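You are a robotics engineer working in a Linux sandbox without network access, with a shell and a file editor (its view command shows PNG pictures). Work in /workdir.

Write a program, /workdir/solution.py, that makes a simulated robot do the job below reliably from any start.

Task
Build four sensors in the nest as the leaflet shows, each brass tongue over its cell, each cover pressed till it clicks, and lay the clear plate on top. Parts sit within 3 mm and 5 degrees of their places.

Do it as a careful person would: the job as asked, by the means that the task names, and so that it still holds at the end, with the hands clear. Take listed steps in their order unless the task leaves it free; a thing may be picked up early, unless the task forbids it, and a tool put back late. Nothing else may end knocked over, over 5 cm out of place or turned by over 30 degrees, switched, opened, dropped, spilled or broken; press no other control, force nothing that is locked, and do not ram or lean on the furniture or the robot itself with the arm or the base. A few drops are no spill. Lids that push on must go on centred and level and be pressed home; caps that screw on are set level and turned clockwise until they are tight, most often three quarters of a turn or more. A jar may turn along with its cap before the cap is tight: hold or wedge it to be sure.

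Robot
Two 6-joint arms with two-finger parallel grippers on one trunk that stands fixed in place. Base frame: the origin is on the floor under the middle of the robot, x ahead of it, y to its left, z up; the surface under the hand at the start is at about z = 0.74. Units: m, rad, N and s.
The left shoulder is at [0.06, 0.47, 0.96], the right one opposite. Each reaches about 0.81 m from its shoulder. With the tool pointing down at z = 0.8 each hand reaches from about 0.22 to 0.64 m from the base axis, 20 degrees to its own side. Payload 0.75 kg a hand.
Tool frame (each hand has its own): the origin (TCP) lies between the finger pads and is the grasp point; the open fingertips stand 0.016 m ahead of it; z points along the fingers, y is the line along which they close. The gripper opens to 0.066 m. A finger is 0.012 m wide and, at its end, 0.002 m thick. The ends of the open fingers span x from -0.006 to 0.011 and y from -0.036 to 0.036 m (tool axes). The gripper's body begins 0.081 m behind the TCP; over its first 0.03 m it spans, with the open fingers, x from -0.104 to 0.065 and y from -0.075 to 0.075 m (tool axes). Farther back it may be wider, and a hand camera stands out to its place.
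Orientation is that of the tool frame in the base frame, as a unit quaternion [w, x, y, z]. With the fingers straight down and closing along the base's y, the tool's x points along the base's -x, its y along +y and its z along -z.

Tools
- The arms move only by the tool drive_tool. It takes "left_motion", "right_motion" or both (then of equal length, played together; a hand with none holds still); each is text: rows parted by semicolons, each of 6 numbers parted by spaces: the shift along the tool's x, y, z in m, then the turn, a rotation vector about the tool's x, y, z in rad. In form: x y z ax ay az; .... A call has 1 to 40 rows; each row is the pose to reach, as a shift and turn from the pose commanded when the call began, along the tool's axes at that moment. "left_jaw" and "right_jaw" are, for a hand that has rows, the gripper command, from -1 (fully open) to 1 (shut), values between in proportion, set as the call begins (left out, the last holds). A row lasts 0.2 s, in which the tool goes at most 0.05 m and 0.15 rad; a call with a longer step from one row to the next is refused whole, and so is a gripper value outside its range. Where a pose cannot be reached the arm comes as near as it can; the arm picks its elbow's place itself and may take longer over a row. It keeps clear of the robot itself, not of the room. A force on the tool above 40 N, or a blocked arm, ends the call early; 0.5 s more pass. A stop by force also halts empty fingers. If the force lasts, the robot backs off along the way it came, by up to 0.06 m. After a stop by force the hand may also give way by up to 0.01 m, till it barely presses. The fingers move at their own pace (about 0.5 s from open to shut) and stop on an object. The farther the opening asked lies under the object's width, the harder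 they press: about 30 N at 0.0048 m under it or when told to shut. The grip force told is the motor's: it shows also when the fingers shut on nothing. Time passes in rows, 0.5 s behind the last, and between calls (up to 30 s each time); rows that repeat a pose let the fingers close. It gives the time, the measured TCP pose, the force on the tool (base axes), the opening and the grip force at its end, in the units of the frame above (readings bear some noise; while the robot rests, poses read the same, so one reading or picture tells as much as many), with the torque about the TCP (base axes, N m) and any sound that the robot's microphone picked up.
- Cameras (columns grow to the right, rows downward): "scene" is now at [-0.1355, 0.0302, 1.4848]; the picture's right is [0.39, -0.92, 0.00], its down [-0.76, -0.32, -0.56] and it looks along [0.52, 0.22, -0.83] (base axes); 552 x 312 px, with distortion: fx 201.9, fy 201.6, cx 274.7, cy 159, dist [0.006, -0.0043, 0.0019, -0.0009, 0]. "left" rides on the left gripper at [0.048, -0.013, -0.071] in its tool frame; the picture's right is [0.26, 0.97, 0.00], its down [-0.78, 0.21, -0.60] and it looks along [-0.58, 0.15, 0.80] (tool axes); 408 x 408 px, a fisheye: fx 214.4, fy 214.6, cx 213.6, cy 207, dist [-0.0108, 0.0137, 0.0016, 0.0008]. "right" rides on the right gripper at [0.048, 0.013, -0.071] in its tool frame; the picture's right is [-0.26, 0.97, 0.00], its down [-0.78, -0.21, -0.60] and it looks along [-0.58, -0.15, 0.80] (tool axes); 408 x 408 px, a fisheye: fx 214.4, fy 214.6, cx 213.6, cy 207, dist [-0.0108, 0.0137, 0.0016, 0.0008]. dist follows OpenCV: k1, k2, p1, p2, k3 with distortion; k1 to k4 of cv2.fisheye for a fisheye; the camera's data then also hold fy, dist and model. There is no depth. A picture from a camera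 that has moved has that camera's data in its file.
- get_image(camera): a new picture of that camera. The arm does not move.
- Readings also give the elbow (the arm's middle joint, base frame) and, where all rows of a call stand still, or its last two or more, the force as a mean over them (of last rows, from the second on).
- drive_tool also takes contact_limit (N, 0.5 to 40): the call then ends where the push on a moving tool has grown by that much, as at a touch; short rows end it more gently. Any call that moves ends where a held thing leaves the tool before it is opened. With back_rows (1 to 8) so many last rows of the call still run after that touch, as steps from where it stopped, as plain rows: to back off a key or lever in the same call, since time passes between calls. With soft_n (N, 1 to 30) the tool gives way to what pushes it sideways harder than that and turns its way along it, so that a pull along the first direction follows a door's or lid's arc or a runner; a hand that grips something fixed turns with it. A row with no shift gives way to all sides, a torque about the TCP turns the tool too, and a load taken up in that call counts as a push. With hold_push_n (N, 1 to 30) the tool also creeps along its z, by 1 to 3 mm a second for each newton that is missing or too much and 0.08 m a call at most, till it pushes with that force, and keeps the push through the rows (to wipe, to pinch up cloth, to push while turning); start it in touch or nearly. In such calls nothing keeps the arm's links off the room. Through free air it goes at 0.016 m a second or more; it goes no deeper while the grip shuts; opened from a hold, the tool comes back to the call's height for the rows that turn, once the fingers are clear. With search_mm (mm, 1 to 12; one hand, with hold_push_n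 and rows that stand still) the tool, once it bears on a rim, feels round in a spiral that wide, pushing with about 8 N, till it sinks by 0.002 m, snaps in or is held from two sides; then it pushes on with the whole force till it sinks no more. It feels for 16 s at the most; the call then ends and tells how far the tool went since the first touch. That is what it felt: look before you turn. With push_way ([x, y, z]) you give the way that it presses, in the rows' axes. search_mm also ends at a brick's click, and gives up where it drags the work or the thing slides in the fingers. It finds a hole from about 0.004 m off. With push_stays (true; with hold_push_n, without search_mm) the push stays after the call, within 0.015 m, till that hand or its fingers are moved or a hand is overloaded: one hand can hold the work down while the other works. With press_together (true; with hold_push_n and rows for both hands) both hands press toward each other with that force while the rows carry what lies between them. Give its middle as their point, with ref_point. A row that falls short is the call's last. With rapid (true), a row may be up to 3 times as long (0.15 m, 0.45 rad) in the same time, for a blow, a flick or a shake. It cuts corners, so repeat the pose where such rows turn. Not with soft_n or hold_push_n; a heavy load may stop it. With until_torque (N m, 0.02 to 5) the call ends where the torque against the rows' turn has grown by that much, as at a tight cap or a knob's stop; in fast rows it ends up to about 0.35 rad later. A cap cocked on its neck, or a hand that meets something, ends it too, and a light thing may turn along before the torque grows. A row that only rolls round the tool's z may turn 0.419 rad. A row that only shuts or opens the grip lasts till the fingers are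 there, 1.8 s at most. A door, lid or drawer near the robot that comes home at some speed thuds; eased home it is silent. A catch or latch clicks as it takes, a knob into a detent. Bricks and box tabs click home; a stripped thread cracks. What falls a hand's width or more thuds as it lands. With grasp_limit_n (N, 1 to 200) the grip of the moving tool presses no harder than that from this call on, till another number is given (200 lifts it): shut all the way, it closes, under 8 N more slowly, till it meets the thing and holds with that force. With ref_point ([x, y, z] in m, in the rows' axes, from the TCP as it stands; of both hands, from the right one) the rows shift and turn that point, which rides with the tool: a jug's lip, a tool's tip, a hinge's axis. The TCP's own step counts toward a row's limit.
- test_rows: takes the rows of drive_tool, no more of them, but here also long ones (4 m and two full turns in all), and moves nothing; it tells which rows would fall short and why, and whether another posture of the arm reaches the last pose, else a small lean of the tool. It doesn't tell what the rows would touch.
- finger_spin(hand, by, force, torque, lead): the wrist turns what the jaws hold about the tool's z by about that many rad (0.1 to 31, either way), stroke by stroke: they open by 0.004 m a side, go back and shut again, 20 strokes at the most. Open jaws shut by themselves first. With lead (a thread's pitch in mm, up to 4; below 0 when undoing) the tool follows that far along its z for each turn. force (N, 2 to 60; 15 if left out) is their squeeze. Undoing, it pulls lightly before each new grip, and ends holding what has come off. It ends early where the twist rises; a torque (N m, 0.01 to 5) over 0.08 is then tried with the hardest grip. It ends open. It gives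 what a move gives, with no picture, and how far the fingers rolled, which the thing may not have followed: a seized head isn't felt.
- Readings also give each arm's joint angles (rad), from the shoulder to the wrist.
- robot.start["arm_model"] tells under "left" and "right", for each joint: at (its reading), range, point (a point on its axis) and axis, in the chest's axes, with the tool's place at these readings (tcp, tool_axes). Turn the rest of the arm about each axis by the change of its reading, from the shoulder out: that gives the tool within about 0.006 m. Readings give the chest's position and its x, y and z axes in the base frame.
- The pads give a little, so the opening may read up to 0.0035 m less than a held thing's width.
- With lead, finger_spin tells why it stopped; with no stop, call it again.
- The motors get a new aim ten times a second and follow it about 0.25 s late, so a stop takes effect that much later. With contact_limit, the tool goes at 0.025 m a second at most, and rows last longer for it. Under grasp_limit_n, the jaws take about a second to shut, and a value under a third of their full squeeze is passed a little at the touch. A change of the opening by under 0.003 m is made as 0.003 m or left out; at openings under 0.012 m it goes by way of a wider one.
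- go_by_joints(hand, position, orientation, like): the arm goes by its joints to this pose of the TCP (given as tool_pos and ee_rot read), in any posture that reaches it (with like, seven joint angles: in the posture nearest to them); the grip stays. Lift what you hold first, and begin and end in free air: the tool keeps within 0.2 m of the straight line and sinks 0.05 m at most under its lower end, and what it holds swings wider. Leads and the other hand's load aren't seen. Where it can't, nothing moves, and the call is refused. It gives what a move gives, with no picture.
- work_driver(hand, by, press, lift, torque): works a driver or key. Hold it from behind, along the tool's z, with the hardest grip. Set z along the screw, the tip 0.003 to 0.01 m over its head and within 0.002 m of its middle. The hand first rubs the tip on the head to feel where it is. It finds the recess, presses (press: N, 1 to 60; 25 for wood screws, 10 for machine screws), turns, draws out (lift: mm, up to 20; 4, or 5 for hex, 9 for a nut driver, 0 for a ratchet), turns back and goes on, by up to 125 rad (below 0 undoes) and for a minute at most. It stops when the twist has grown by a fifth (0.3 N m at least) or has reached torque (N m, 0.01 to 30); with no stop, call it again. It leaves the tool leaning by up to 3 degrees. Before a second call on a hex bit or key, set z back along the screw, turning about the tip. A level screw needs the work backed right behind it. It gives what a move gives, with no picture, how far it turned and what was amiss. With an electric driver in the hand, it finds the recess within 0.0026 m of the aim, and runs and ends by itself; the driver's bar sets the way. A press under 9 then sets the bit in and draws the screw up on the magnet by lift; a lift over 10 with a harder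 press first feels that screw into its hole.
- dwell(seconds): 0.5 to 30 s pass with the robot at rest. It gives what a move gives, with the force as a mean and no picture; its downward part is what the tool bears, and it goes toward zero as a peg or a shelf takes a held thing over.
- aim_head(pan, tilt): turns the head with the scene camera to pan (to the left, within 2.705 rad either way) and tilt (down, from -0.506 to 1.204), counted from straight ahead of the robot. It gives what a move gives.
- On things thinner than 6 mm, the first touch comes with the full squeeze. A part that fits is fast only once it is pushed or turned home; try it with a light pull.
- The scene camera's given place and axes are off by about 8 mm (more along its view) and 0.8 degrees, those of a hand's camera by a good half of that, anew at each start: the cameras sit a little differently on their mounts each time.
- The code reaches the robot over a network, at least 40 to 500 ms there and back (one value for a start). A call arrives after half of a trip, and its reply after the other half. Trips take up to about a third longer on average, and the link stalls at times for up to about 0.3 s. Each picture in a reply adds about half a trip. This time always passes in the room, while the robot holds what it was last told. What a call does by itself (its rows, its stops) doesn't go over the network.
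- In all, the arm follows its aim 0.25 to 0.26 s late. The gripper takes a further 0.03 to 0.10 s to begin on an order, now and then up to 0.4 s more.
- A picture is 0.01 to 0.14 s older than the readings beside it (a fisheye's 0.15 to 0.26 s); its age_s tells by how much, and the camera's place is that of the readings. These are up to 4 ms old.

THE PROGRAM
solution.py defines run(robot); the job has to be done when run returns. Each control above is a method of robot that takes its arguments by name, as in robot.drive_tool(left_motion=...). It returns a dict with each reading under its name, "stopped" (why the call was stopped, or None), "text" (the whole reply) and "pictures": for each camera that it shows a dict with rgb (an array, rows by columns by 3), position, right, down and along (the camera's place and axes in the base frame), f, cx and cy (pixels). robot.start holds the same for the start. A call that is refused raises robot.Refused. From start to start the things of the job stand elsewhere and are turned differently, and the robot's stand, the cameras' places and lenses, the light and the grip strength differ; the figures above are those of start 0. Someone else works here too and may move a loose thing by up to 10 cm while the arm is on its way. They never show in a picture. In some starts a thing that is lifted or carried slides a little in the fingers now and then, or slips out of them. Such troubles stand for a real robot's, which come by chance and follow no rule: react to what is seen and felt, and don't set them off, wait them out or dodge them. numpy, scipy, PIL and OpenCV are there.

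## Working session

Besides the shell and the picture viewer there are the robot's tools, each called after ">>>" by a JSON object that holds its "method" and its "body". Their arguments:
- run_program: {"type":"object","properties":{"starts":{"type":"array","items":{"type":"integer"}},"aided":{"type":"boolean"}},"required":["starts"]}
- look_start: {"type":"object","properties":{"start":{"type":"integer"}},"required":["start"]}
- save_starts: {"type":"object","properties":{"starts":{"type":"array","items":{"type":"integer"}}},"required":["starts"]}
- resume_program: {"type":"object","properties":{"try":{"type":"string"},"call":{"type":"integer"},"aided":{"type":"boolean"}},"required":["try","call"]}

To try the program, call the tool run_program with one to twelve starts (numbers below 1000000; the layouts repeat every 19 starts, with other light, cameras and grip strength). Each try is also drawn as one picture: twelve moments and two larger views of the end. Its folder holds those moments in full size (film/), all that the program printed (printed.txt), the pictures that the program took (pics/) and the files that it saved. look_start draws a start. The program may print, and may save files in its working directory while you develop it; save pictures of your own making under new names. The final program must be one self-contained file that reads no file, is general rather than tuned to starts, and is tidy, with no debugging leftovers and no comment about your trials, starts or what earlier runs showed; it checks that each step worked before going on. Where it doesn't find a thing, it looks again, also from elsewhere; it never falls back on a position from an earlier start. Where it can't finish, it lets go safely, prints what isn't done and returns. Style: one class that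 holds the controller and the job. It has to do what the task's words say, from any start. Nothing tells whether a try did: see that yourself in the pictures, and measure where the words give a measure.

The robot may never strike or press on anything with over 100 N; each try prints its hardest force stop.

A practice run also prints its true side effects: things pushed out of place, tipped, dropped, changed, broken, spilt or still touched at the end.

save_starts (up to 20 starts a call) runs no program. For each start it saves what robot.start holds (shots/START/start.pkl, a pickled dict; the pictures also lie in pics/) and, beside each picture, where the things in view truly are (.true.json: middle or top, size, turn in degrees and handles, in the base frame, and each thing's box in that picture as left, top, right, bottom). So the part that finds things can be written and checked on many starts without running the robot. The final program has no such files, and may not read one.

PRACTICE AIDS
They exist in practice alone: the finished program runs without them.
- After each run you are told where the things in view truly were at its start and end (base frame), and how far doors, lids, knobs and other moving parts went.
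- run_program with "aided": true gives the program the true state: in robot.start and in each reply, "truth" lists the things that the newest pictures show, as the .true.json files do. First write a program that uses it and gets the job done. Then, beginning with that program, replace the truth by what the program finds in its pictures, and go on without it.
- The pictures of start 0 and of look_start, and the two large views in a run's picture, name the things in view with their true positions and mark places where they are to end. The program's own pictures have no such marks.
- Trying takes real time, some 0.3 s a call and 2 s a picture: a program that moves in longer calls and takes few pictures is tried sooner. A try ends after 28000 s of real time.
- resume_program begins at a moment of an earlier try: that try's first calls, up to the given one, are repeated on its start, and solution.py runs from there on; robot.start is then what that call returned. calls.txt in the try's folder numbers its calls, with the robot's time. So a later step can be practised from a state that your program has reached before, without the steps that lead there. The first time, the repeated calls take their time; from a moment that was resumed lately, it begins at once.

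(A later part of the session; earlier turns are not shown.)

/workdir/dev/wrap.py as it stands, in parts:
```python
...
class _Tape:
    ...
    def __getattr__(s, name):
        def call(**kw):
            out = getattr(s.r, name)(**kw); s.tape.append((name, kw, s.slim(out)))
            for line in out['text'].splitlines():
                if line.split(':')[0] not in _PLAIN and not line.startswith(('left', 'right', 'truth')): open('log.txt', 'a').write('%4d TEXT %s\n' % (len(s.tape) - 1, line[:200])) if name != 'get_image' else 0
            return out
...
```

```bash
cd /workdir && for s in 3 4 6; do echo "== $s"; grep -E "calib|FOUND|PLAN|MISHAP|SEEK|RESURV|TEXT" runs/017_start$s/log.txt | awk '$1>53 || $2!="FOUND" || /slope [1-9][0-9]/' | cut -c1-130; done
```

```text
== 3
  53 calib rms 0.56 [8 7] nest [458.5  37.5 762.4] -90.1
  53 FOUND module [286.8 100.6 743.3] yaw 144 slope 34
  53 FOUND module [ 468.2 -364.8  743.3] yaw 28 slope 37
  53 PLAN shell 2 left    lean -4 cost 0.3 [322.8 367.8 749.3] slope 0
  77 PLAN shell 0 left    lean -9 cost 0.5 [438.8 353.4 748.3] slope 0
 105 PLAN shell 3 left    lean -9 cost 0.6 [303.8 250.9 748.6] slope 0
 131 PLAN shell 1 left    lean -19 cost 0.9 [438.5 244.1 748.6] slope 0
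 159 PLAN cell 0 right relay   lean -9 cost 5.2 [ 432.2 -254.1  756.7] slope 0
 180 PLAN cell 0 left    lean -24 cost 0.6 [ 339.8 -110.7  748.4] slope 0
 207 PLAN module 0 left    lean -9 cost 0.2 [286.8 100.6 743.3] slope 34
 233 PLAN cover 0 left    lean 0 cost 0.3 [304.6 -34.0 746.2] slope 0
 281 TEXT heard: snap
 283 PLAN cell 3 right    lean -9 cost 0.1 [ 433.0 -138.8  755.9] slope 0
 313 PLAN cell 1 right    lean -29 cost 0.7 [ 432.0 -312.0  756.4] slope 0
 375 PLAN cell 2 right    lean -24 cost 0.6 [ 432.3 -196.3  757.0] slope 0
 417 PLAN module 3 right    lean -9 cost 0.3 [ 468.2 -364.8  743.3] slope 37
 421 MISHAP a module is not where it was gaps [ 0.0 33.0]
 421 SEEK module [ 468.2 -364.8  743.3]
 430 FOUND module [ 471.3 -369.5  740.1] yaw 5 slope 37
 430 PLAN module 1 right    lean -19 cost 0.3 [ 340.5 -360.9  747.8] slope 0
 455 PLAN module 3 right    lean -14 cost 0.6 [ 542.5 -109.1  748.5] slope 1
 491 RESURVEY
 523 FOUND plate [568.8 307.7 754.6] yaw 89 slope 0
 523 FOUND cover [ 507.7 -277.1  746.4] yaw 90 slope 0
 523 FOUND cover [ 578.8 -279.6  746.5] yaw 90 slope 0
 523 FOUND cover [ 605.2 -129.5  744.3] yaw 107 slope 0
 523 FOUND module [ 471.1 -370.1  741.9] yaw 2 slope 28
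 523 PLAN module 2 right relay   lean -9 cost 5.7 [ 471.1 -370.1  741.9] slope 28
 537 TEXT stopped in row 27 (right hand): the held thing left the tool; the commanded pose is now the measured one
 537 MISHAP stopped in row 27 (right hand): the held thing left the tool gaps [65.7  0.0]
 539 SEEK module [342.8 -51.0 842.1]
 547 FOUND module [356.1 -68.3 748.3] yaw 0 slope 0
 547 PLAN module 2 left    lean -24 cost 1.0 [356.1 -68.3 748.3] slope 0
 572 PLAN cover 3 right    lean 0 cost 0.4 [ 507.7 -277.1  746.4] slope 0
 623 TEXT heard: snap
 625 PLAN cover 1 right    lean -19 cost 0.6 [ 578.8 -279.6  746.5] slope 0
 666 TEXT heard: snap
 668 RESURVEY
 699 FOUND plate [567.1 307.5 756.9] yaw 90 slope 0
 699 FOUND cover [ 604.6 -131.7  745.9] yaw 107 slope 0
 699 RESURVEY
 729 FOUND plate [568.6 307.9 755.1] yaw 90 slope 0
 729 FOUND cover [ 604.8 -130.7  745.5] yaw 107 slope 0
 729 RESURVEY
 759 FOUND plate [568.9 307.4 754.5] yaw 89 slope 0
 759 FOUND cover [ 605.2 -129.9  744.2] yaw 107 slope 0
 759 RESURVEY
 789 FOUND plate [567.1 307.5 757.0] yaw 90 slope 0
 789 FOUND cover [ 604.7 -131.4  745.7] yaw 107 slope 0
== 4
  53 calib rms 0.60 [8 7] nest [464.2  29.9 762.9] 90.0
  53 FOUND shell [472.0 437.7 747.2] yaw 69 slope 15
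  53 FOUND shell [291.7 -65.1 744.7] yaw -93 slope 26
  53 FOUND cover [ 457.3 -376.2  742.8] yaw 176 slope 27
  53 PLAN shell 1 left    lean -4 cost 0.3 [321.5 348.0 749.3] slope 0
  77 PLAN shell 3 left    lean -9 cost 0.5 [444.1 236.2 749.3] slope 0
 112 PLAN shell 0 right    lean -9 cost 0.6 [291.7 -65.1 744.7] slope 26
 149 PLAN shell 2 left    lean -24 cost 1.1 [472.0 437.7 747.2] slope 15
 180 PLAN cell 0 right    lean -9 cost 0.1 [ 438.0 -262.6  755.0] slope 0
 214 MISHAP the cell does not sit right gaps [65.8 66.1]
 214 PLAN cell 0 right    lean -9 cost 0.1 [432.7 -33.2 775.2] slope 5
 225 MISHAP the grip on a cell missed gaps [65.8 65.8]
 225 SEEK cell [433.6 -34.7 773.0]
 234 FOUND cell [613.2 156.2 759.4] yaw 0 slope 47
 234 PLAN cell 0 right    lean -9 cost 0.1 [ 438.7 -146.2  755.9] slope 0
 324 MISHAP the cell does not go in gaps [65.8 22.9]
 332 PLAN cell 0 right    lean 0 cost 0.1 [ 369.5 -149.2  748.9] slope 0
 406 MISHAP the cell does not go in gaps [65.8 22.9]
 414 PLAN cell 0 right    lean -9 cost 0.1 [ 438.3 -204.3  756.2] slope 0
 490 MISHAP the cell does not go in gaps [65.8 22.9]
 498 PLAN cell 0 right    lean -9 cost 0.1 [339.0 -68.9 748.9] slope 0
 577 MISHAP the cell does not go in gaps [65.8 22.9]
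 585 PLAN cell 0 right    lean -9 cost 0.1 [ 437.7 -319.9  755.6] slope 0
 666 MISHAP the cell does not go in gaps [65.8 22.9]
 674 PLAN cell 0 right    lean -9 cost 0.2 [350.1  21.7 748.9] slope 0
 755 MISHAP the cell does not go in gaps [65.8 22.9]
 763 PLAN cell 0 right    lean -9 cost 0.4 [ 369.2 -151.7  748.9] slope 0
 854 MISHAP the cell does not sit right gaps [65.8 66.1]
 854 PLAN cell 0 right    lean -9 cost 0.5 [435.1 -33.3 778.8] slope 2
 943 MISHAP the cell does not go in gaps [65.8 22.6]
 951 PLAN cell 0 right    lean -9 cost 0.4 [339.9 -68.1 748.9] slope 0
1028 PLAN module 0 right    lean -9 cost 0.3 [ 359.4 -278.6  747.2] slope 0
1111 MISHAP the module does not go in gaps [65.8 21.7]
1119 PLAN module 0 right    lean -9 cost 0.3 [339.8 -87.8 748.9] slope 0
1195 MISHAP the module does not go in gaps [65.8 21.7]
1203 PLAN module 0 right    lean -14 cost 0.3 [ 310.2 -273.7  748.1] slope 0
1230 PLAN cover 0 right    lean 0 cost 0.4 [ 457.3 -376.2  742.8] slope 27
1235 MISHAP the cover needs another grip gaps [65.8 43.8]
1235 PLAN cover 0 right    lean 0 cost 0.4 [ 513.8 -176.3  746.4] slope 0
1272 TEXT heard: snap
1274 PLAN cell 1 left    lean -4 cost 0.3 [350.2  11.9 748.9] slope 0
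1308 PLAN cell 2 right    lean -29 cost 1.3 [ 370.4 -150.0  748.9] slope 0
1334 RESURVEY
1366 FOUND plate [575.7 300.1 755.8] yaw 89 slope 0
1366 FOUND cover [ 513.3 -284.9  746.0] yaw 90 slope 0
1366 FOUND cover [ 585.4 -286.9  745.9] yaw 90 slope 0
1366 FOUND cover [ 457.3 -392.5  734.8] yaw 0 slope 0
1366 FOUND module [ 620.5 -177.4  746.1] yaw -12 slope 0
1366 FOUND module [594.3 -33.2 748.3] yaw -79 slope 0
1366 FOUND module [339.3 -89.4 746.6] yaw -80 slope 0
1366 FOUND cell [ 628.9 -158.5  759.2] yaw -1 slope 51
1366 RESURVEY
1396 FOUND plate [576.1 299.8 756.4] yaw 90 slope 0
1396 FOUND cover [ 512.6 -285.1  745.6] yaw 90 slope 0
1396 FOUND cover [ 584.2 -285.9  745.9] yaw 90 slope 0
1396 FOUND cover [ 456.3 -393.5  734.0] yaw 0 slope 0
1396 FOUND module [ 619.7 -178.0  746.7] yaw -12 slope 0
1396 FOUND module [595.0 -32.7 747.3] yaw -78 slope 0
1396 FOUND module [340.2 -90.3 747.9] yaw -80 slope 0
1396 FOUND cell [ 627.3 -145.5  763.4] yaw 0 slope 53
1396 RESURVEY
1426 FOUND plate [576.0 300.2 755.8] yaw 89 slope 0
1426 FOUND cover [ 585.1 -285.8  745.4] yaw 90 slope 1
1426 FOUND cover [ 513.8 -285.9  745.8] yaw 90 slope 0
1426 FOUND cover [ 457.4 -393.1  733.6] yaw 0 slope 0
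1426 FOUND module [ 619.5 -177.8  747.6] yaw -13 slope 0
1426 FOUND module [594.8 -32.8 747.4] yaw -78 slope 0
1426 FOUND module [339.6 -89.8 749.4] yaw -79 slope 0
1426 RESURVEY
1456 FOUND plate [575.8 300.1 756.1] yaw 89 slope 0
1456 FOUND cover [ 513.0 -285.1  745.6] yaw 89 slope 0
1456 FOUND cover [ 585.3 -287.2  745.5] yaw 90 slope 0
1456 FOUND cover [ 457.2 -392.9  735.0] yaw 179 slope 0
1456 FOUND module [594.7 -33.1 748.0] yaw -79 slope 0
1456 FOUND module [ 621.0 -177.8  745.0] yaw -13 slope 0
1456 FOUND module [339.5 -89.2 746.5] yaw -80 slope 0
1456 RESURVEY
1486 FOUND plate [576.4 299.5 756.2] yaw 90 slope 0
1486 FOUND cover [ 513.4 -286.8  745.4] yaw 90 slope 0
1486 FOUND cover [ 584.3 -285.9  745.5] yaw 90 slope 0
1486 FOUND cover [ 456.8 -393.5  734.0] yaw -179 slope 0
1486 FOUND module [ 619.6 -178.2  746.8] yaw -13 slope 0
1486 FOUND module [595.0 -33.0 747.2] yaw -78 slope 0
1486 FOUND module [340.3 -90.1 748.1] yaw -80 slope 0
== 6
  53 calib rms 0.60 [8 7] nest [510.6  40.4 765.3] 90.6
  53 FOUND shell [363.9 449.2 746.1] yaw -168 slope 21
  53 PLAN shell 1 left    lean -4 cost 0.5 [370.1 232.5 750.2] slope 0
 135 PLAN shell 3 left    lean -14 cost 0.6 [363.9 449.2 746.1] slope 21
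 163 PLAN shell 0 left    lean -19 cost 0.8 [489.4 244.7 751.7] slope 0
 191 PLAN shell 2 left    lean 45 cost 4.2 [494.8 421.8 751.0] slope 0
 219 PLAN cell 0 right    lean -14 cost 0.2 [ 487.5 -252.7  756.2] slope 0
 272 PLAN module 0 left    lean -19 cost 0.3 [355.7 130.3 749.7] slope 0
 312 PLAN cover 0 right    lean -14 cost 0.5 [ 563.3 -275.3  748.2] slope 0
 349 TEXT heard: snap
 351 PLAN cell 1 right relay   lean -9 cost 5.2 [ 487.0 -309.0  759.2] slope 0
 370 PLAN cell 3 left    lean -19 cost 0.4 [389.6 -59.3 751.3] slope 0
 396 PLAN cell 1 right    lean 40 cost 3.3 [ 486.5 -135.0  759.4] slope 0
 461 MISHAP the nest is not where it was gaps [66.0 23.0]
 474 PLAN cell 2 left    lean 45 cost 3.5 [ 443.5 -129.7  751.3] slope 0
 480 MISHAP the cell needs another grip gaps [35.0 65.8]
 480 PLAN cell 1 right relay   lean -9 cost 5.2 [ 486.8 -193.6  757.1] slope 0
 500 PLAN cell 1 left    lean -19 cost 0.5 [406.9 -52.5 751.3] slope 0
 532 PLAN cell 2 right relay   lean -9 cost 8.3 [ 443.5 -143.5  752.4] slope 0
 550 TEXT stops so far: 1, the hardest at 40 N
 550 TEXT stopped in row 1 (right hand): the force on the tool passed its limit at 40 N (the readings are from after the stop); th
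 550 MISHAP stopped in row 1 (right hand): the force on the tool passed its limit at 40 N (the readings are from after the stop) g
 551 TEXT stops so far: 1, the hardest at 40 N
 552 TEXT stops so far: 1, the hardest at 40 N
 552 PLAN cell 2 left    lean -39 cost 1.6 [401.8 -75.9 748.4] slope 2
 553 TEXT stops so far: 1, the hardest at 40 N
 554 TEXT stops so far: 1, the hardest at 40 N
 555 TEXT stops so far: 1, the hardest at 40 N
 556 TEXT stops so far: 1, the hardest at 40 N
 558 TEXT stops so far: 1, the hardest at 40 N
 560 TEXT stops so far: 1, the hardest at 40 N
 561 TEXT stops so far: 1, the hardest at 40 N
 562 TEXT stops so far: 1, the hardest at 40 N
 563 TEXT stops so far: 1, the hardest at 40 N
 564 TEXT stops so far: 1, the hardest at 40 N
 565 TEXT stops so far: 1, the hardest at 40 N
 566 TEXT stops so far: 1, the hardest at 40 N
 567 TEXT stops so far: 1, the hardest at 40 N
 568 TEXT stops so far: 1, the hardest at 40 N
 570 TEXT stops so far: 1, the hardest at 40 N
 572 TEXT stops so far: 1, the hardest at 40 N
 573 TEXT stops so far: 1, the hardest at 40 N
 574 TEXT stops so far: 1, the hardest at 40 N
 575 TEXT stops so far: 1, the hardest at 40 N
 576 TEXT stops so far: 1, the hardest at 40 N
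 578 TEXT stops so far: 1, the hardest at 40 N
 579 TEXT stops so far: 1, the hardest at 40 N
 580 TEXT stops so far: 1, the hardest at 40 N
 581 PLAN module 1 right relay   lean -9 cost 5.2 [ 444.5 -288.3  750.3] slope 0
 582 TEXT stops so far: 1, the hardest at 40 N
 583 TEXT stops so far: 1, the hardest at 40 N
 584 TEXT stops so far: 1, the hardest at 40 N
 585 TEXT stops so far: 1, the hardest at 40 N
 587 TEXT stops so far: 1, the hardest at 40 N
 589 TEXT stops so far: 1, the hardest at 40 N
 590 TEXT stops so far: 1, the hardest at 40 N
 591 TEXT stops so far: 1, the hardest at 40 N
 592 TEXT stops so far: 1, the hardest at 40 N
 593 TEXT stops so far: 1, the hardest at 40 N
 594 TEXT stops so far: 1, the hardest at 40 N
 595 TEXT stops so far: 1, the hardest at 40 N
 596 TEXT stops so far: 1, the hardest at 40 N
 597 TEXT stops so far: 1, the hardest at 40 N
 599 TEXT stops so far: 1, the hardest at 40 N
 600 TEXT stops so far: 1, the hardest at 40 N
 601 TEXT stops so far: 1, the hardest at 40 N
 602 TEXT stops so far: 1, the hardest at 40 N
 602 PLAN module 1 left    lean -29 cost 1.0 [389.6 -59.1 751.3] slope 0
 603 TEXT stops so far: 1, the hardest at 40 N
 604 TEXT stops so far: 1, the hardest at 40 N
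 605 TEXT stops so far: 1, the hardest at 40 N
 606 TEXT stops so far: 1, the hardest at 40 N
 607 TEXT stops so far: 1, the hardest at 40 N
 609 TEXT stops so far: 1, the hardest at 40 N
 611 TEXT stops so far: 1, the hardest at 40 N
 612 TEXT stops so far: 1, the hardest at 40 N
 613 TEXT stops so far: 1, the hardest at 40 N
 614 TEXT stops so far: 1, the hardest at 40 N
 615 TEXT stops so far: 1, the hardest at 40 N
 616 TEXT stops so far: 1, the hardest at 40 N
 617 TEXT stops so far: 1, the hardest at 40 N
 618 TEXT stops so far: 1, the hardest at 40 N
 620 TEXT stops so far: 1, the hardest at 40 N
 622 TEXT stops so far: 1, the hardest at 40 N
 623 TEXT stops so far: 1, the hardest at 40 N
 624 TEXT stops so far: 1, the hardest at 40 N
 625 TEXT stops so far: 1, the hardest at 40 N
 626 TEXT stops so far: 1, the hardest at 40 N
 628 TEXT stops so far: 1, the hardest at 40 N
 629 TEXT stops so far: 1, the hardest at 40 N
 630 TEXT stops so far: 1, the hardest at 40 N
 631 TEXT stops so far: 1, the hardest at 40 N
 632 TEXT stops so far: 1, the hardest at 40 N
 633 TEXT stops so far: 1, the hardest at 40 N
 634 TEXT stops so far: 1, the hardest at 40 N
 635 TEXT stops so far: 1, the hardest at 40 N
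 637 TEXT stops so far: 1, the hardest at 40 N
 638 TEXT stops so far: 1, the hardest at 40 N
 639 TEXT stops so far: 1, the hardest at 40 N
 640 TEXT stops so far: 1, the hardest at 40 N
 641 TEXT stops so far: 1, the hardest at 40 N
 643 TEXT stops so far: 1, the hardest at 40 N
 644 TEXT stops so far: 1, the hardest at 40 N
 645 TEXT stops so far: 1, the hardest at 40 N
 647 TEXT stops so far: 1, the hardest at 40 N
 648 TEXT stops so far: 1, the hardest at 40 N
 650 TEXT stops so far: 1, the hardest at 40 N
 652 TEXT stops so far: 1, the hardest at 40 N
 653 PLAN module 3 right relay   lean -9 cost 5.4 [ 371.2 -217.1  750.0] slope 0
 654 TEXT stops so far: 1, the hardest at 40 N
 655 TEXT stops so far: 1, the hardest at 40 N
 656 TEXT stops so far: 1, the hardest at 40 N
 658 TEXT stops so far: 1, the hardest at 40 N
 660 TEXT stops so far: 1, the hardest at 40 N
 661 TEXT stops so far: 1, the hardest at 40 N
 662 TEXT stops so far: 1, the hardest at 40 N
 663 TEXT stops so far: 1, the hardest at 40 N
 664 TEXT stops so far: 1, the hardest at 40 N
 665 TEXT stops so far: 1, the hardest at 40 N
 666 TEXT stops so far: 1, the hardest at 40 N
 667 TEXT stops so far: 1, the hardest at 40 N
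 668 TEXT stops so far: 1, the hardest at 40 N
 669 TEXT stops so far: 1, the hardest at 40 N
 671 TEXT stops so far: 1, the hardest at 40 N
 672 TEXT stops so far: 1, the hardest at 40 N
 673 TEXT stops so far: 1, the hardest at 40 N
 674 TEXT stops so far: 1, the hardest at 40 N
 674 PLAN module 3 left    lean -24 cost 0.6 [389.7 -70.7 751.3] slope 0
 675 TEXT stops so far: 1, the hardest at 40 N
 676 TEXT stops so far: 1, the hardest at 40 N
 677 TEXT stops so far: 1, the hardest at 40 N
 678 TEXT stops so far: 1, the hardest at 40 N
 679 TEXT stops so far: 1, the hardest at 40 N
 681 TEXT stops so far: 1, the hardest at 40 N
 683 TEXT stops so far: 1, the hardest at 40 N
 684 TEXT stops so far: 1, the hardest at 40 N
 685 TEXT stops so far: 1, the hardest at 40 N
 686 TEXT stops so far: 1, the hardest at 40 N
 687 TEXT stops so far: 1, the hardest at 40 N
 688 TEXT stops so far: 1, the hardest at 40 N
 689 TEXT stops so far: 1, the hardest at 40 N
 691 TEXT stops so far: 1, the hardest at 40 N
 693 TEXT stops so far: 1, the hardest at 40 N
 694 TEXT stops so far: 1, the hardest at 40 N
 695 TEXT stops so far: 1, the hardest at 40 N
 697 TEXT stops so far: 1, the hardest at 40 N
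 698 TEXT stops so far: 1, the hardest at 40 N
 699 TEXT stops so far: 1, the hardest at 40 N
 700 TEXT stops so far: 1, the hardest at 40 N
 701 TEXT stops so far: 1, the hardest at 40 N
 703 TEXT stops so far: 1, the hardest at 40 N
 704 TEXT stops so far: 1, the hardest at 40 N
 705 TEXT stops so far: 1, the hardest at 40 N
 706 TEXT stops so far: 1, the hardest at 40 N
 707 TEXT stops so far: 1, the hardest at 40 N
 708 TEXT stops so far: 1, the hardest at 40 N
 709 TEXT stops so far: 1, the hardest at 40 N
 711 TEXT stops so far: 1, the hardest at 40 N
 712 TEXT stops so far: 1, the hardest at 40 N
 713 TEXT stops so far: 1, the hardest at 40 N
 715 TEXT stops so far: 1, the hardest at 40 N
 716 TEXT stops so far: 1, the hardest at 40 N
 717 RESURVEY
 718 TEXT stops so far: 1, the hardest at 40 N
 720 TEXT stops so far: 1, the hardest at 40 N
 722 TEXT stops so far: 1, the hardest at 40 N
 724 TEXT stops so far: 1, the hardest at 40 N
 726 TEXT stops so far: 1, the hardest at 40 N
 728 TEXT stops so far: 1, the hardest at 40 N
 730 TEXT stops so far: 1, the hardest at 40 N
 732 TEXT stops so far: 1, the hardest at 40 N
 733 TEXT stops so far: 1, the hardest at 40 N
 735 TEXT stops so far: 1, the hardest at 40 N
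 737 TEXT stops so far: 1, the hardest at 40 N
 739 TEXT stops so far: 1, the hardest at 40 N
 741 TEXT stops so far: 1, the hardest at 40 N
 743 TEXT stops so far: 1, the hardest at 40 N
 745 TEXT stops so far: 1, the hardest at 40 N
 746 FOUND plate [619.8 311.4 758.4] yaw 90 slope 2
 746 FOUND cover [ 552.8 -131.0  748.8] yaw 126 slope 0
 746 FOUND cover [ 635.4 -272.8  747.7] yaw 90 slope 0
 746 FOUND cover [ 646.9 -144.2  747.7] yaw 20 slope 0
 746 FOUND module [ 353.0 -321.9  751.1] yaw -37 slope 0
 746 RESURVEY
 747 TEXT stops so far: 1, the hardest at 40 N
 748 TEXT stops so far: 1, the hardest at 40 N
 750 TEXT stops so far: 1, the hardest at 40 N
 752 TEXT stops so far: 1, the hardest at 40 N
 754 TEXT stops so far: 1, the hardest at 40 N
 756 TEXT stops so far: 1, the hardest at 40 N
 758 TEXT stops so far: 1, the hardest at 40 N
 760 TEXT stops so far: 1, the hardest at 40 N
 762 TEXT stops so far: 1, the hardest at 40 N
 763 TEXT stops so far: 1, the hardest at 40 N
 765 TEXT stops so far: 1, the hardest at 40 N
 767 TEXT stops so far: 1, the hardest at 40 N
 769 TEXT stops so far: 1, the hardest at 40 N
 771 TEXT stops so far: 1, the hardest at 40 N
 773 TEXT stops so far: 1, the hardest at 40 N
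 775 TEXT stops so far: 1, the hardest at 40 N
 776 FOUND plate [620.2 311.1 757.8] yaw 90 slope 0
 776 FOUND cover [ 553.5 -133.7  749.2] yaw 126 slope 0
 776 FOUND cover [ 634.7 -273.3  748.4] yaw 90 slope 0
 776 FOUND cover [ 645.9 -144.9  749.9] yaw 20 slope 0
 776 FOUND module [ 352.4 -321.5  751.1] yaw -37 slope 0
 776 RESURVEY
 777 TEXT stops so far: 1, the hardest at 40 N
 778 TEXT stops so far: 1, the hardest at 40 N
 780 TEXT stops so far: 1, the hardest at 40 N
 782 TEXT stops so far: 1, the hardest at 40 N
 784 TEXT stops so far: 1, the hardest at 40 N
 786 TEXT stops so far: 1, the hardest at 40 N
 788 TEXT stops so far: 1, the hardest at 40 N
 790 TEXT stops so far: 1, the hardest at 40 N
 792 TEXT stops so far: 1, the hardest at 40 N
 793 TEXT stops so far: 1, the hardest at 40 N
 795 TEXT stops so far: 1, the hardest at 40 N
 797 TEXT stops so far: 1, the hardest at 40 N
 799 TEXT stops so far: 1, the hardest at 40 N
 801 TEXT stops so far: 1, the hardest at 40 N
 803 TEXT stops so far: 1, the hardest at 40 N
 805 TEXT stops so far: 1, the hardest at 40 N
 806 FOUND plate [620.0 311.1 758.0] yaw 90 slope 0
 806 FOUND cover [ 554.1 -133.2  749.6] yaw 126 slope 0
 806 FOUND cover [ 636.4 -273.8  747.2] yaw 90 slope 0
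 806 FOUND cover [ 646.9 -145.3  748.1] yaw 19 slope 0
 806 FOUND module [ 353.2 -321.0  751.4] yaw -36 slope 0
 806 RESURVEY
 807 TEXT stops so far: 1, the hardest at 40 N
 808 TEXT stops so far: 1, the hardest at 40 N
 810 TEXT stops so far: 1, the hardest at 40 N
 812 TEXT stops so far: 1, the hardest at 40 N
 814 TEXT stops so far: 1, the hardest at 40 N
 816 TEXT stops so far: 1, the hardest at 40 N
 818 TEXT stops so far: 1, the hardest at 40 N
 820 TEXT stops so far: 1, the hardest at 40 N
 822 TEXT stops so far: 1, the hardest at 40 N
 823 TEXT stops so far: 1, the hardest at 40 N
 825 TEXT stops so far: 1, the hardest at 40 N
 827 TEXT stops so far: 1, the hardest at 40 N
 829 TEXT stops so far: 1, the hardest at 40 N
 831 TEXT stops so far: 1, the hardest at 40 N
 833 TEXT stops so far: 1, the hardest at 40 N
 835 TEXT stops so far: 1, the hardest at 40 N
 836 FOUND plate [619.7 311.4 758.4] yaw 90 slope 2
 836 FOUND cover [ 552.5 -131.2  749.0] yaw 126 slope 0
 836 FOUND cover [ 635.3 -272.7  747.5] yaw 90 slope 0
 836 FOUND cover [ 646.5 -144.4  748.0] yaw 20 slope 0
 836 FOUND module [ 352.8 -321.8  751.3] yaw -37 slope 0
 836 RESURVEY
 837 TEXT stops so far: 1, the hardest at 40 N
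 838 TEXT stops so far: 1, the hardest at 40 N
 840 TEXT stops so far: 1, the hardest at 40 N
 842 TEXT stops so far: 1, the hardest at 40 N
 844 TEXT stops so far: 1, the hardest at 40 N
 846 TEXT stops so far: 1, the hardest at 40 N
 848 TEXT stops so far: 1, the hardest at 40 N
 850 TEXT stops so far: 1, the hardest at 40 N
 852 TEXT stops so far: 1, the hardest at 40 N
 853 TEXT stops so far: 1, the hardest at 40 N
 855 TEXT stops so far: 1, the hardest at 40 N
 857 TEXT stops so far: 1, the hardest at 40 N
 859 TEXT stops so far: 1, the hardest at 40 N
 861 TEXT stops so far: 1, the hardest at 40 N
 863 TEXT stops so far: 1, the hardest at 40 N
 865 TEXT stops so far: 1, the hardest at 40 N
 866 FOUND plate [620.8 311.1 765.3] yaw 90 slope 7
 866 FOUND cover [ 553.3 -133.5  748.7] yaw 126 slope 0
 866 FOUND cover [ 634.7 -273.1  748.2] yaw 90 slope 0
 866 FOUND cover [ 645.9 -145.0  749.6] yaw 20 slope 0
 866 FOUND module [ 351.7 -321.9  749.8] yaw -37 slope 0
 867 TEXT stops so far: 1, the hardest at 40 N
```

```bash
cd /workdir && sed -i "s/not line.startswith(('left', 'right', 'truth'))/not line.startswith(('left', 'right', 'truth', 'stops so far'))/" dev/wrap.py
awk '$1>=180 && $1<=234' runs/017_start4/log.txt | grep -v 'stops so' | cut -c1-170
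```

```text
 180 nest 0.49 1155 [-0.5 -0.2 -0.5  0.3  3.5  1.4]
 180 LAID shell 2 views 1 score 0.51 excess 0.27 [ 0.7 -0.1  0.3 -7.7 -4.2  2.0] TRUE z 0.0..24.0 tilt 0
 180 shell 2 0.51 289 [ 0.7 -0.0  2.7]
 180 PLAN cell 0 right    lean -9 cost 0.1 [ 438.0 -262.6  755.0] slope 0
 186 relocate cell 0.77 [-0.9  1.1 -0.4  1.3 -0.8 -1.9]
 188 relocate cell 0.62 [ 0.2 -0.0  0.4 -1.4  0.4 14.5]
 189 home n=1 [-1.8 -0.6  0.4 -1.5 -0.4  0.3]
 191 home n=2 [0.1 0.1 0.8 0.1 0.1 0.7]
 196 held cell 0.56 64 [  0.3   1.9  -0.1 -15.8 -10.8   1.6] gap 22.9 tip [-0.3 -2.7  2.4]
 196 nest 0.52 1411 [ 0.3  0.2 -0.2 -0.7 -4.4 -1.6]
 196 shell 0 0.38 193 [ 0.3  0.1 -0.8]
 198 held cell 0.36 64 [-0.0  0.2  0.8 44.3 15.8 -3.0] gap 22.9 tip [-0.3 -2.8  1.8]
 198 nest 0.50 1405 [-0.1  0.4  0.4 -1.3 -0.2  0.4]
 198 shell 0 0.29 176 [ 0.4  0.1 -0.3]
 201 home n=2 [0.6 0.4 0.1 0.8 0.4 0.1]
 203 held cell 0.46 63 [  0.0  -0.0  -1.0 -28.6  14.2  -2.9] gap 22.9 tip [-0.3 -2.9  2.7]
 203 nest 0.47 1415 [ 0.1 -0.1  0.6  0.9 -0.3 -0.3]
 203 shell 0 0.31 205 [ 0.4  0.2 -0.3]
 203 DOWN? cell True xy [1.6 0.8] z [ 0.3  0.1  0.7 -0.3] TRUE z 2.3..8.3 tilt 3
 207 nest 0.47 1500 [-0.4 -0.5 -0.7 -3.7  0.3 -0.0]
 207 LAID cell 0 views 1 score 0.62 excess 1.06 [  2.2  -0.9  -3.4 -52.4 -58.8   3.2] TRUE z 0.3..8.3 tilt 8
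 210 nest 0.49 1180 [-0.2 -0.8 -0.3  6.1 -0.5  1.5]
 210 LAID cell 0 views 2 score 0.64 excess 1.98 [   2.0   -2.7    1.6 -162.2  -57.7   -1.9] TRUE z 0.3..8.3 tilt 8
 212 nest 0.49 1141 [-0.6  0.6 -0.1  0.4 -1.0 -2.3]
 212 LAID cell 0 views 3 score 0.67 excess 1.95 [   1.9   -2.8    1.6 -156.3  -60.8   -2.0] TRUE z 0.3..8.3 tilt 8
 214 nest 0.43 1002 [-0.2  0.2  0.7  5.0  5.8 -0.0]
 214 LAID cell 0 views 4 score 0.66 excess 1.32 [  2.1  -2.6   1.3 -58.1 -91.3   0.7] TRUE z 0.3..8.3 tilt 8
 214 MISHAP the cell does not sit right gaps [65.8 66.1]
 214 PLAN cell 0 right    lean -9 cost 0.1 [432.7 -33.2 775.2] slope 5
 216 relocate cell 0.86 [ -0.3   1.3  -2.0  19.9 -27.1  -8.6]
 218 relocate cell 0.70 [  0.4  -0.1  -0.3 -43.8 -67.4 -13.0]
 219 home n=1 [0.6 2.0 1.2 0.6 1.9 4.0]
 221 home n=2 [-0.2 -0.1 -0.4 -0.2 -0.2  2.0]
 225 MISHAP the grip on a cell missed gaps [65.8 65.8]
 225 SEEK cell [433.6 -34.7 773.0]
 234 FOUND cell [613.2 156.2 759.4] yaw 0 slope 47
 234 PLAN cell 0 right    lean -9 cost 0.1 [ 438.7 -146.2  755.9] slope 0
```

```bash
cd /workdir && for s in 0 1 2 3 6; do echo "== $s"; grep -E "DOWN|LAID" runs/017_start$s/log.txt | awk '{ if ($2=="DOWN?") {k=$3; n++; if ($4=="True") {printf "%s:%d ", k, n; n=0}} }'; echo; done; grep -hE "LAID" runs/017_start[01236]/log.txt | awk '{print $3,$6,$8,$10,$(NF-2),$NF}' | sort | awk '{printf "%s | ", $0} END {print ""}' | fold -w 200
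```

```text
== 0
shell:4 shell:1 shell:1 shell:1 cell:1 module:6 module:8 cover:1 cell:1 cell:4 cell:1 module:3 module:1 module:1 cover:1 cover:1 cover:1 plate:1 
== 1
shell:3 shell:1 shell:1 shell:1 cell:1 module:1 cover:1 cell:2 cell:1 cell:1 module:2 module:1 module:2 cover:1 cover:2 cover:2 plate:1 
== 2
shell:2 shell:1 shell:1 shell:2 cell:1 module:1 cover:1 cell:9 cell:2 cell:7 module:1 module:3 module:2 cover:1 cover:1 cover:1 plate:1 
== 3
shell:1 shell:1 shell:1 shell:1 cell:1 module:1 cover:2 cell:1 cell:7 cell:2 module:1 module:2 module:1 cover:2 cover:1 
== 6
shell:9 shell:1 shell:1 shell:1 cell:5 module:2 cover:1 cell:1 cell:5 cell:1 module:3 module:3 
cell 1 0.49 0.70 0.3..5.3 0 | cell 1 0.54 2.51 0.3..5.3 0 | cell 1 0.56 1.89 0.3..5.3 0 | cell 1 0.72 0.23 0.3..5.3 0 | cell 1 0.73 0.68 0.3..5.3 0 | cell 1 0.76 1.28 0.3..5.3 0 | cell 1 0.77 0.80 0.3
..5.3 0 | cell 1 0.79 0.80 0.3..5.3 0 | cell 1 0.80 0.40 0.3..5.3 0 | cell 1 0.80 0.56 0.3..5.3 0 | cell 1 0.81 0.44 0.3..5.3 0 | cell 1 0.81 0.49 0.3..5.3 0 | cell 1 0.82 0.37 0.3..5.3 0 | cell 1 0.8
2 0.58 0.3..5.3 0 | cell 1 0.82 0.66 0.3..5.3 0 | cell 1 0.82 0.79 0.3..5.3 0 | cell 1 0.84 0.39 0.3..5.3 0 | cell 1 0.84 0.48 0.3..5.3 0 | cell 1 0.85 0.11 0.3..5.3 0 | cell 1 0.86 0.31 0.3..5.3 0 | 
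cell 2 0.56 0.34 0.3..5.3 0 | cell 2 0.62 0.35 0.3..5.3 0 | cell 2 0.74 0.51 0.3..5.3 0 | cell 2 0.74 0.70 0.3..5.3 0 | cell 2 0.75 0.61 0.3..5.3 0 | cell 2 0.78 0.84 0.3..5.3 0 | cover 1 0.48 0.75 -6
9.0 -10.3] | cover 1 0.49 0.52 11.8 -1.4] | cover 1 0.50 0.57 -0.3..12.7 0 | cover 1 0.57 0.24 -0.3..12.7 0 | cover 1 0.57 0.64 4.6 -5.3] | cover 1 0.58 0.42 4.6 0.2] | cover 1 0.59 0.36 16.2 3.7] | c
over 1 0.60 0.22 -0.3..12.7 0 | cover 1 0.60 0.40 -5.1 18.5] | cover 1 0.61 0.31 -0.3..12.7 0 | cover 1 0.61 0.48 -0.3..12.7 0 | cover 1 0.62 0.13 -0.3 -2.2] | cover 1 0.62 0.35 -0.3..12.7 0 | cover 1
 0.63 0.19 -0.3..12.7 0 | cover 1 0.64 0.57 -0.3..12.7 0 | cover 1 0.66 0.21 -0.3..12.7 0 | module 1 0.40 1.32 0.3..8.3 0 | module 1 0.45 0.44 0.3..8.3 0 | module 1 0.48 0.94 0.3..8.3 0 | module 1 0.5
0 0.48 0.3..8.3 0 | module 1 0.50 1.52 0.3..8.3 0 | module 1 0.52 0.24 0.3..8.3 0 | module 1 0.55 0.17 0.3..8.3 0 | module 1 0.55 0.54 0.3..8.3 0 | module 1 0.56 0.55 0.3..8.3 0 | module 1 0.57 0.37 0
.3..8.3 0 | module 1 0.59 0.29 0.3..8.3 0 | module 1 0.60 0.73 0.3..8.3 0 | module 1 0.62 0.79 0.3..8.3 0 | module 1 0.63 0.52 0.3..8.3 0 | module 1 0.65 0.51 0.3..8.3 0 | module 1 0.66 0.16 0.3..8.3 
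0 | module 1 0.66 0.40 0.3..8.3 0 | module 1 0.68 0.21 0.3..8.3 0 | module 1 0.68 0.81 0.3..8.3 0 | module 1 0.69 1.11 0.3..11.3 9 | module 2 0.48 1.76 0.3..8.3 0 | module 2 0.50 0.62 0.3..8.3 0 | mod
ule 2 0.54 0.83 0.3..8.3 0 | module 2 0.63 0.93 0.3..8.3 0 | module 2 0.64 1.54 0.3..11.3 9 | module 2 0.65 0.66 0.3..8.3 0 | module 3 0.50 1.39 0.3..8.3 0 | module 3 0.59 1.69 0.3..11.3 9 | module 3 
0.65 0.83 0.3..8.3 0 | module 4 0.51 0.97 0.3..8.3 0 | module 4 0.58 1.66 0.3..11.3 9 | plate 1 0.53 0.52 0.5..34.5 0 | plate 1 0.58 0.29 0.5..34.5 0 | plate 1 0.61 0.42 0.5..34.5 0 | shell 1 0.43 0.3
6 0.0..24.0 0 | shell 1 0.44 0.17 0.0..24.0 0 | shell 1 0.44 0.27 0.0..24.0 0 | shell 1 0.45 0.52 0.0..24.0 0 | shell 1 0.46 0.26 0.0..24.0 0 | shell 1 0.47 0.32 0.0..24.0 0 | shell 1 0.47 0.38 0.0..2
4.0 0 | shell 1 0.48 0.16 0.0..24.0 0 | shell 1 0.49 0.22 0.0..24.0 0 | shell 1 0.50 0.22 0.0..24.0 0 | shell 1 0.52 0.30 0.0..24.0 0 | shell 1 0.53 0.26 0.0..24.0 0 | shell 1 0.53 0.28 0.0..24.0 0 | 
shell 1 0.53 0.36 0.0..24.0 0 | shell 1 0.54 0.25 0.0..24.0 0 | shell 1 0.54 0.32 0.0..24.0 0 | shell 1 0.55 0.27 0.0..24.0 0 | shell 1 0.55 0.28 0.0..24.0 0 | shell 1 0.56 0.16 0.0..24.0 0 | shell 1 
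0.56 0.32 0.0..24.0 0 | 
```

```bash
cd /workdir && echo s2; awk '$1>=273 && $1<=353' runs/017_start2/log.txt | grep -E "DOWN|LAID|home|held" | cut -c1-140 | head -50; echo s0;  awk '$1>=218 && $1<=367' runs/017_start0/log.txt | grep -E "DOWN|LAID" | cut -c1-140; echo s6; awk '$1>=53 && $1<=135' runs/017_start6/log.txt | grep -E "DOWN|LAID" | cut -c1-140
```

```text
s2
 280 home n=1 [-1.1  0.4  0.6 -1.1  0.4  0.8]
 283 home n=3 [-0.4  0.0 -1.2 -0.4  0.0 -1.2]
 288 held cell 0.60 68 [ 1.2 -0.3  0.3  4.4 22.0 -1.2] gap 23.0 tip [-2.8  0.3  0.4]
 290 held cell 0.57 69 [ -0.5  -0.1   1.4   8.0 -29.3  -1.4] gap 23.0 tip [-2.3  0.4 -0.9]
 294 home n=3 [ 0.3  0.9 -1.1  0.3  0.9 -1.0]
 296 held cell 0.68 68 [ -0.0   0.2  -0.1   4.8 -50.9   0.0] gap 23.0 tip [-2.3  0.2 -0.7]
 296 DOWN? cell False xy [1.7 0.1] z [2.2 3.7 3.0 2.9] TRUE z 2.3..8.3 tilt 2
 300 home n=2 [-0.5 -0.2  0.3 -0.5 -0.2  0.4]
 302 held cell 0.71 68 [ 0.2  0.0 -0.5  9.7 -2.6 -2.1] gap 23.0 tip [-2.5  0.2 -0.2]
 302 DOWN? cell False xy [1.2 0.2] z [2.3 2.5 2.3 2.5] TRUE z 1.3..8.3 tilt 4
 306 home n=2 [ 0.1 -0.3  0.9  0.0 -0.3  0.8]
 308 held cell 0.69 68 [-0.0  0.0  0.1  6.6  5.2 -1.6] gap 23.0 tip [-2.5  0.1 -0.3]
 308 DOWN? cell False xy [0.6 0.3] z [2.8 2.7 2.6 2.8] TRUE z 1.3..9.3 tilt 5
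 314 home n=4 [-0.3  0.6  0.6 -0.3  0.6  0.5]
 316 held cell 0.73 68 [ 0.1 -0.0 -0.2 -5.6 -4.6  1.3] gap 23.0 tip [-2.6  0.2 -0.1]
 316 DOWN? cell False xy [1.4 0.4] z [2.5 2.7 2.8 2.4] TRUE z 1.3..9.3 tilt 5
 320 home n=2 [-0.5 -0.3  0.9 -0.5 -0.3  0.7]
 322 held cell 0.71 68 [ 0.0 -0.0 -0.0 -1.1 -4.4  0.4] gap 23.0 tip [-2.6  0.2 -0.0]
 322 DOWN? cell False xy [2.2 0.5] z [2.5 2.7 2.7 2.5] TRUE z 1.3..9.3 tilt 5
 326 home n=2 [-0.3 -0.6 -0.5 -0.3 -0.6 -0.5]
 328 held cell 0.71 68 [-0.1  0.1  0.2  5.3  3.0 -0.7] gap 23.0 tip [-2.5  0.1 -0.3]
 328 DOWN? cell False xy [0.2 1.1] z [2.8 2.9 2.7 3.0] TRUE z 1.3..9.3 tilt 4
 334 home n=4 [-0.2  0.8 -0.3 -0.3  0.8 -0.2]
 336 held cell 0.70 68 [ 0.0 -0.0 -0.0  2.2  6.0 -0.6] gap 23.0 tip [-2.5  0.1 -0.3]
 336 DOWN? cell False xy [1.9 1.0] z [2.9 2.9 2.8 2.9] TRUE z 1.3..9.3 tilt 4
 340 home n=2 [-0.1 -0.6 -0.1 -0.2 -0.6 -0.2]
 342 held cell 0.70 68 [  0.1  -0.0  -0.2  -3.9 -11.7   1.4] gap 23.0 tip [-2.6  0.1 -0.0]
 342 DOWN? cell False xy [1.4 1.0] z [2.5 2.6 2.6 2.5] TRUE z 1.3..9.3 tilt 5
 346 home n=2 [0.3 0.2 0.1 0.2 0.2 0.1]
 348 held cell 0.64 68 [ 0.0 -0.0 -0.1 -6.0 -4.6  1.6] gap 23.0 tip [-2.6  0.2  0.1]
 348 DOWN? cell True xy [0.0 0.2] z [2.7 2.7 2.8 2.6] TRUE z 1.3..9.3 tilt 5
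 353 LAID cell 3 views 1 score 0.84 excess 0.48 [-0.6  1.0 -0.3 25.0  5.4  8.8] TRUE z 0.3..5.3 tilt 0
s0
 218 LAID cell 0 views 1 score 0.72 excess 0.23 [  0.1  -0.5  -0.3 -14.2  56.7   3.5] TRUE z 0.3..5.3 tilt 0
 240 DOWN? module False xy [0.9 0.6] z [2.6 2.1 2.3 2.5] TRUE z 2.3..11.3 tilt 1
 250 DOWN? module False xy [0.3 0.3] z [2.4 2.6 2.6 2.5] TRUE z 2.3..11.3 tilt 1
 256 DOWN? module False xy [0.8 0.4] z [2.6 2.6 2.6 2.5] TRUE z 2.3..11.3 tilt 0
 262 DOWN? module False xy [0.6 0.2] z [2.5 2.5 2.5 2.4] TRUE z 2.3..11.3 tilt 1
 272 DOWN? module False xy [2.1 0.4] z [2.7 2.9 2.8 2.8] TRUE z 2.3..11.3 tilt 1
 282 DOWN? module True xy [1.1 1.0] z [1.8 1.6 1.7 1.7] TRUE z 2.3..10.3 tilt 0
 287 LAID module 0 views 1 score 0.69 excess 1.11 [  -0.6   -1.5    0.6 -144.7   -3.5  -26.2] TRUE z 0.3..11.3 tilt 9
 290 LAID module 0 views 2 score 0.64 excess 1.54 [  -0.3   -1.6    1.2 -157.3   -8.0  -24.2] TRUE z 0.3..11.3 tilt 9
 292 LAID module 0 views 3 score 0.59 excess 1.69 [  -0.2   -1.7    1.4 -162.6   -9.3  -24.1] TRUE z 0.3..11.3 tilt 9
 294 LAID module 0 views 4 score 0.58 excess 1.66 [  -0.2   -1.6    1.5 -147.7   -5.1  -24.0] TRUE z 0.3..11.3 tilt 9
 314 DOWN? module False xy [0.7 1.8] z [4.5 3.9 4.1 4.4] TRUE z 4.3..14.3 tilt 3
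 320 DOWN? module False xy [0.9 0.5] z [5.7 5.9 5.7 5.9] TRUE z 6.3..15.3 tilt 2
 327 DOWN? module False xy [1.3 0.3] z [3.7 3.9 3.9 3.7] TRUE z 3.3..14.3 tilt 3
 333 DOWN? module False xy [0.8 2.1] z [6.0 6.2 6.3 5.9] TRUE z 5.3..16.3 tilt 3
 339 DOWN? module False xy [1.8 1.4] z [5.4 5.4 5.6 5.2] TRUE z 3.3..14.3 tilt 3
 346 DOWN? module False xy [1.8 1.7] z [3.7 3.7 3.7 3.6] TRUE z 3.3..13.3 tilt 3
 353 DOWN? module False xy [1.4 2.0] z [2.3 2.4 2.4 2.2] TRUE z 2.3..12.3 tilt 3
 363 DOWN? module True xy [0.5 0.1] z [1.2 1.2 1.3 1.0] TRUE z 1.3..11.3 tilt 3
 367 LAID module 0 views 1 score 0.50 excess 0.48 [ -0.7   1.0   0.2 -12.1 -24.5   2.3] TRUE z 0.3..8.3 tilt 0
s6
  73 DOWN? shell False xy [0.5 0.9] z [4.5 3.8 4.4 3.9] TRUE z 2.0..27.0 tilt 1
  79 DOWN? shell False xy [0.4 0.1] z [4.4 4.3 4.4 4.4] TRUE z 3.0..28.0 tilt 1
  87 DOWN? shell False xy [0.5 0.8] z [4.3 3.8 4.1 3.9] TRUE z 3.0..27.0 tilt 0
  94 DOWN? shell False xy [0.6 0.8] z [4.7 4.3 4.5 4.5] TRUE z 3.0..28.0 tilt 1
 102 DOWN? shell False xy [0.5 0.9] z [4.5 3.8 4.3 4.0] TRUE z 3.0..27.0 tilt 0
 108 DOWN? shell False xy [2.7 3.8] z [5.3 4.7 5.1 4.9] TRUE z 4.0..29.0 tilt 0
 118 DOWN? shell False xy [1.1 4.0] z [5.5 4.4 5.2 4.8] TRUE z 4.0..29.0 tilt 1
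 124 DOWN? shell False xy [2.4 0.6] z [5.8 2.7 4.3 4.2] TRUE z 2.0..29.0 tilt 2
 130 DOWN? shell True xy [0.2 0.4] z [5.1 4.2 4.9 4.5] TRUE z 3.0..28.0 tilt 0
 135 LAID shell 1 views 1 score 0.43 excess 0.36 [ -0.0  -0.7   0.6 -26.5 -12.7  -4.7] TRUE z 0.0..24.0 tilt 0
```

```bash
cd /workdir && awk '$1>=396 && $1<=556' runs/017_start6/log.txt | grep -vE 'stops so|shell [0-9] 0' | cut -c1-150 | awk '$1<=481 || $1>=532'; sed -n 543,552p runs/017_start6/calls.txt | cut -c1-200
```

```text
 396 nest 0.43 1300 [-0.4  0.2 -0.1  3.2 -0.5 -1.6]
 396 LAID cell 3 views 1 score 0.82 excess 0.58 [  0.4  -0.6   0.8 -15.6 -19.3   3.4] TRUE z 0.3..5.3 tilt 0
 396 PLAN cell 1 right    lean 40 cost 3.3 [ 486.5 -135.0  759.4] slope 0
 402 relocate cell 0.67 [ -0.8  -0.5   0.2   8.8 -12.6  -2.6]
 404 relocate cell 0.62 [-0.5  0.2  0.5 -1.4 -3.6  3.9]
 405 home n=1 [0.0 1.4 1.7 0.0 1.4 1.8]
 409 home n=4 [0.7 0.9 0.5 0.8 1.0 0.5]
 414 held cell 0.64 57 [  2.2  -0.4  -0.1 -15.8  18.6  -9.2] gap 23.0 tip [2.1 0.4 4.3]
 414 nest 0.53 966 [ 0.7 -1.1  0.1  6.3  0.0 -3.1]
 416 held cell 0.65 47 [  8.6   0.0   3.2 -10.7 334.3   0.8] gap 23.0 tip [-6.5  0.3 -1.0]
 416 nest 0.45 831 [ 0.0  0.0  0.2 -1.0  1.8 -0.1]
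 423 home n=6 [1.8 2.3 4.7 1.6 2.3 4.3]
 425 held cell 0.44 48 [  1.0   0.1  -5.4   2.2 -77.3  -1.1] gap 23.0 tip [-7.1  0.3  5.0]
 425 nest 0.32 240 [ 0.6 -0.5 -0.5  4.1  0.8  0.1]
 425 DOWN? cell False xy [4.2 2.3] z [2.6 4.1 3.4 3.2] TRUE z 1.3..9.3 tilt 7
 429 home n=2 [-0.3  0.6 -0.6 -0.3  0.6 -0.7]
 431 held cell 0.68 45 [ 2.6  0.0  3.1  6.2 97.8 10.5] gap 23.0 tip [-9.9  0.4  0.9]
 431 nest 0.40 438 [-0.6  0.3  0.8 -4.4  0.1  1.2]
 431 DOWN? cell False xy [5.4 1.0] z [7.2 5.0 6.1 6.1] TRUE z 2.3..9.3 tilt 3
 439 home n=6 [1.0 1.7 3.9 0.9 1.7 3.6]
 441 held cell 0.47 45 [-0.0  0.2 -2.1 11.4 19.6 17.8] gap 23.0 tip [-9.9  0.3  2.8]
 441 nest 0.39 243 [ 0.2 -0.7 -0.1 -3.7  0.8 -5.1]
 441 DOWN? cell False xy [2.9 1.6] z [7.4 6.8 6.9 7.4] TRUE z 3.3..13.3 tilt 8
 449 home n=6 [1.5 2.3 4.2 1.3 2.3 3.9]
 451 held cell 0.44 45 [0.0 0.1 0.0 6.2 0.0 9.8] gap 23.0 tip [-9.9  0.3  2.8]
 451 nest 0.37 207 [-0.4 -0.4  0.5 -2.4  0.8  1.3]
 451 DOWN? cell False xy [3.4 2.0] z [7.5 7.1 7.1 7.5] TRUE z 3.3..13.3 tilt 9
 459 home n=6 [ 2.5 -0.6 -2.2  2.4 -0.6 -2.3]
 461 held cell 0.65 43 [  6.2  -0.3   7.4  -7.7 -70.3 -11.6] gap 23.0 tip [-16.4   0.5  -3.4]
 461 MISHAP the nest is not where it was gaps [66.0 23.0]
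 470 held cell 0.63 43 [-3.2  1.1 -1.3 55.9  3.9 77.0] gap 23.0 tip [-13.3   0.3  -2.2]
 474 PLAN cell 2 left    lean 45 cost 3.5 [ 443.5 -129.7  751.3] slope 0
 480 relocate cell 0.62 [ 9.1 10.5  1.1  4.7  1.2 18.3]
 480 MISHAP the cell needs another grip gaps [35.0 65.8]
 480 PLAN cell 1 right relay   lean -9 cost 5.2 [ 486.8 -193.6  757.1] slope 0
 532 nest 0.41 1128 [-0.4 -0.1 -0.2 -0.7 -7.1  1.0]
 532 LAID cell 1 views 2 score 0.75 excess 0.61 [-0.2 -0.6  0.4 55.4 17.8 23.6] TRUE z 0.3..5.3 tilt 0
 532 PLAN cell 2 right relay   lean -9 cost 8.3 [ 443.5 -143.5  752.4] slope 0
 536 relocate cell 0.69 [ 0.3  2.9 -1.3 -5.4 -1.7 -2.1]
 538 relocate cell 0.63 [  0.7  -0.3   1.1 -63.2 -92.1  -4.8]
 539 home n=1 [ 3.2 -1.4 -8.0  3.4 -1.2 -8.4]
 542 home n=3 [-0.1 -1.0  0.5 -0.1 -0.9  0.8]
 548 held cell 0.59 67 [-0.9  0.4 -0.6 25.1 48.0  1.3] gap 23.0 tip [ 3.2 -0.3  4.1]
 550 TEXT stopped in row 1 (right hand): the force on the tool passed its limit at 40 N (the readings are from after the stop); the commanded pose is 
 550 MISHAP stopped in row 1 (right hand): the force on the tool passed its limit at 40 N (the readings are from after the stop) gaps [66.0 29.6]
 552 PLAN cell 2 left    lean -39 cost 1.6 [401.8 -75.9 748.4] slope 2
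543 1113.7 s drive_tool
544 1115.6 s drive_tool
545 1116.9 s drive_tool
546 1119.8 s drive_tool
547 1121.6 s drive_tool
548 1121.8 s get_image
549 1124.2 s drive_tool
550 1125.2 s drive_tool
551 1127.3 s drive_tool
552 1128.3 s go_by_joints
```

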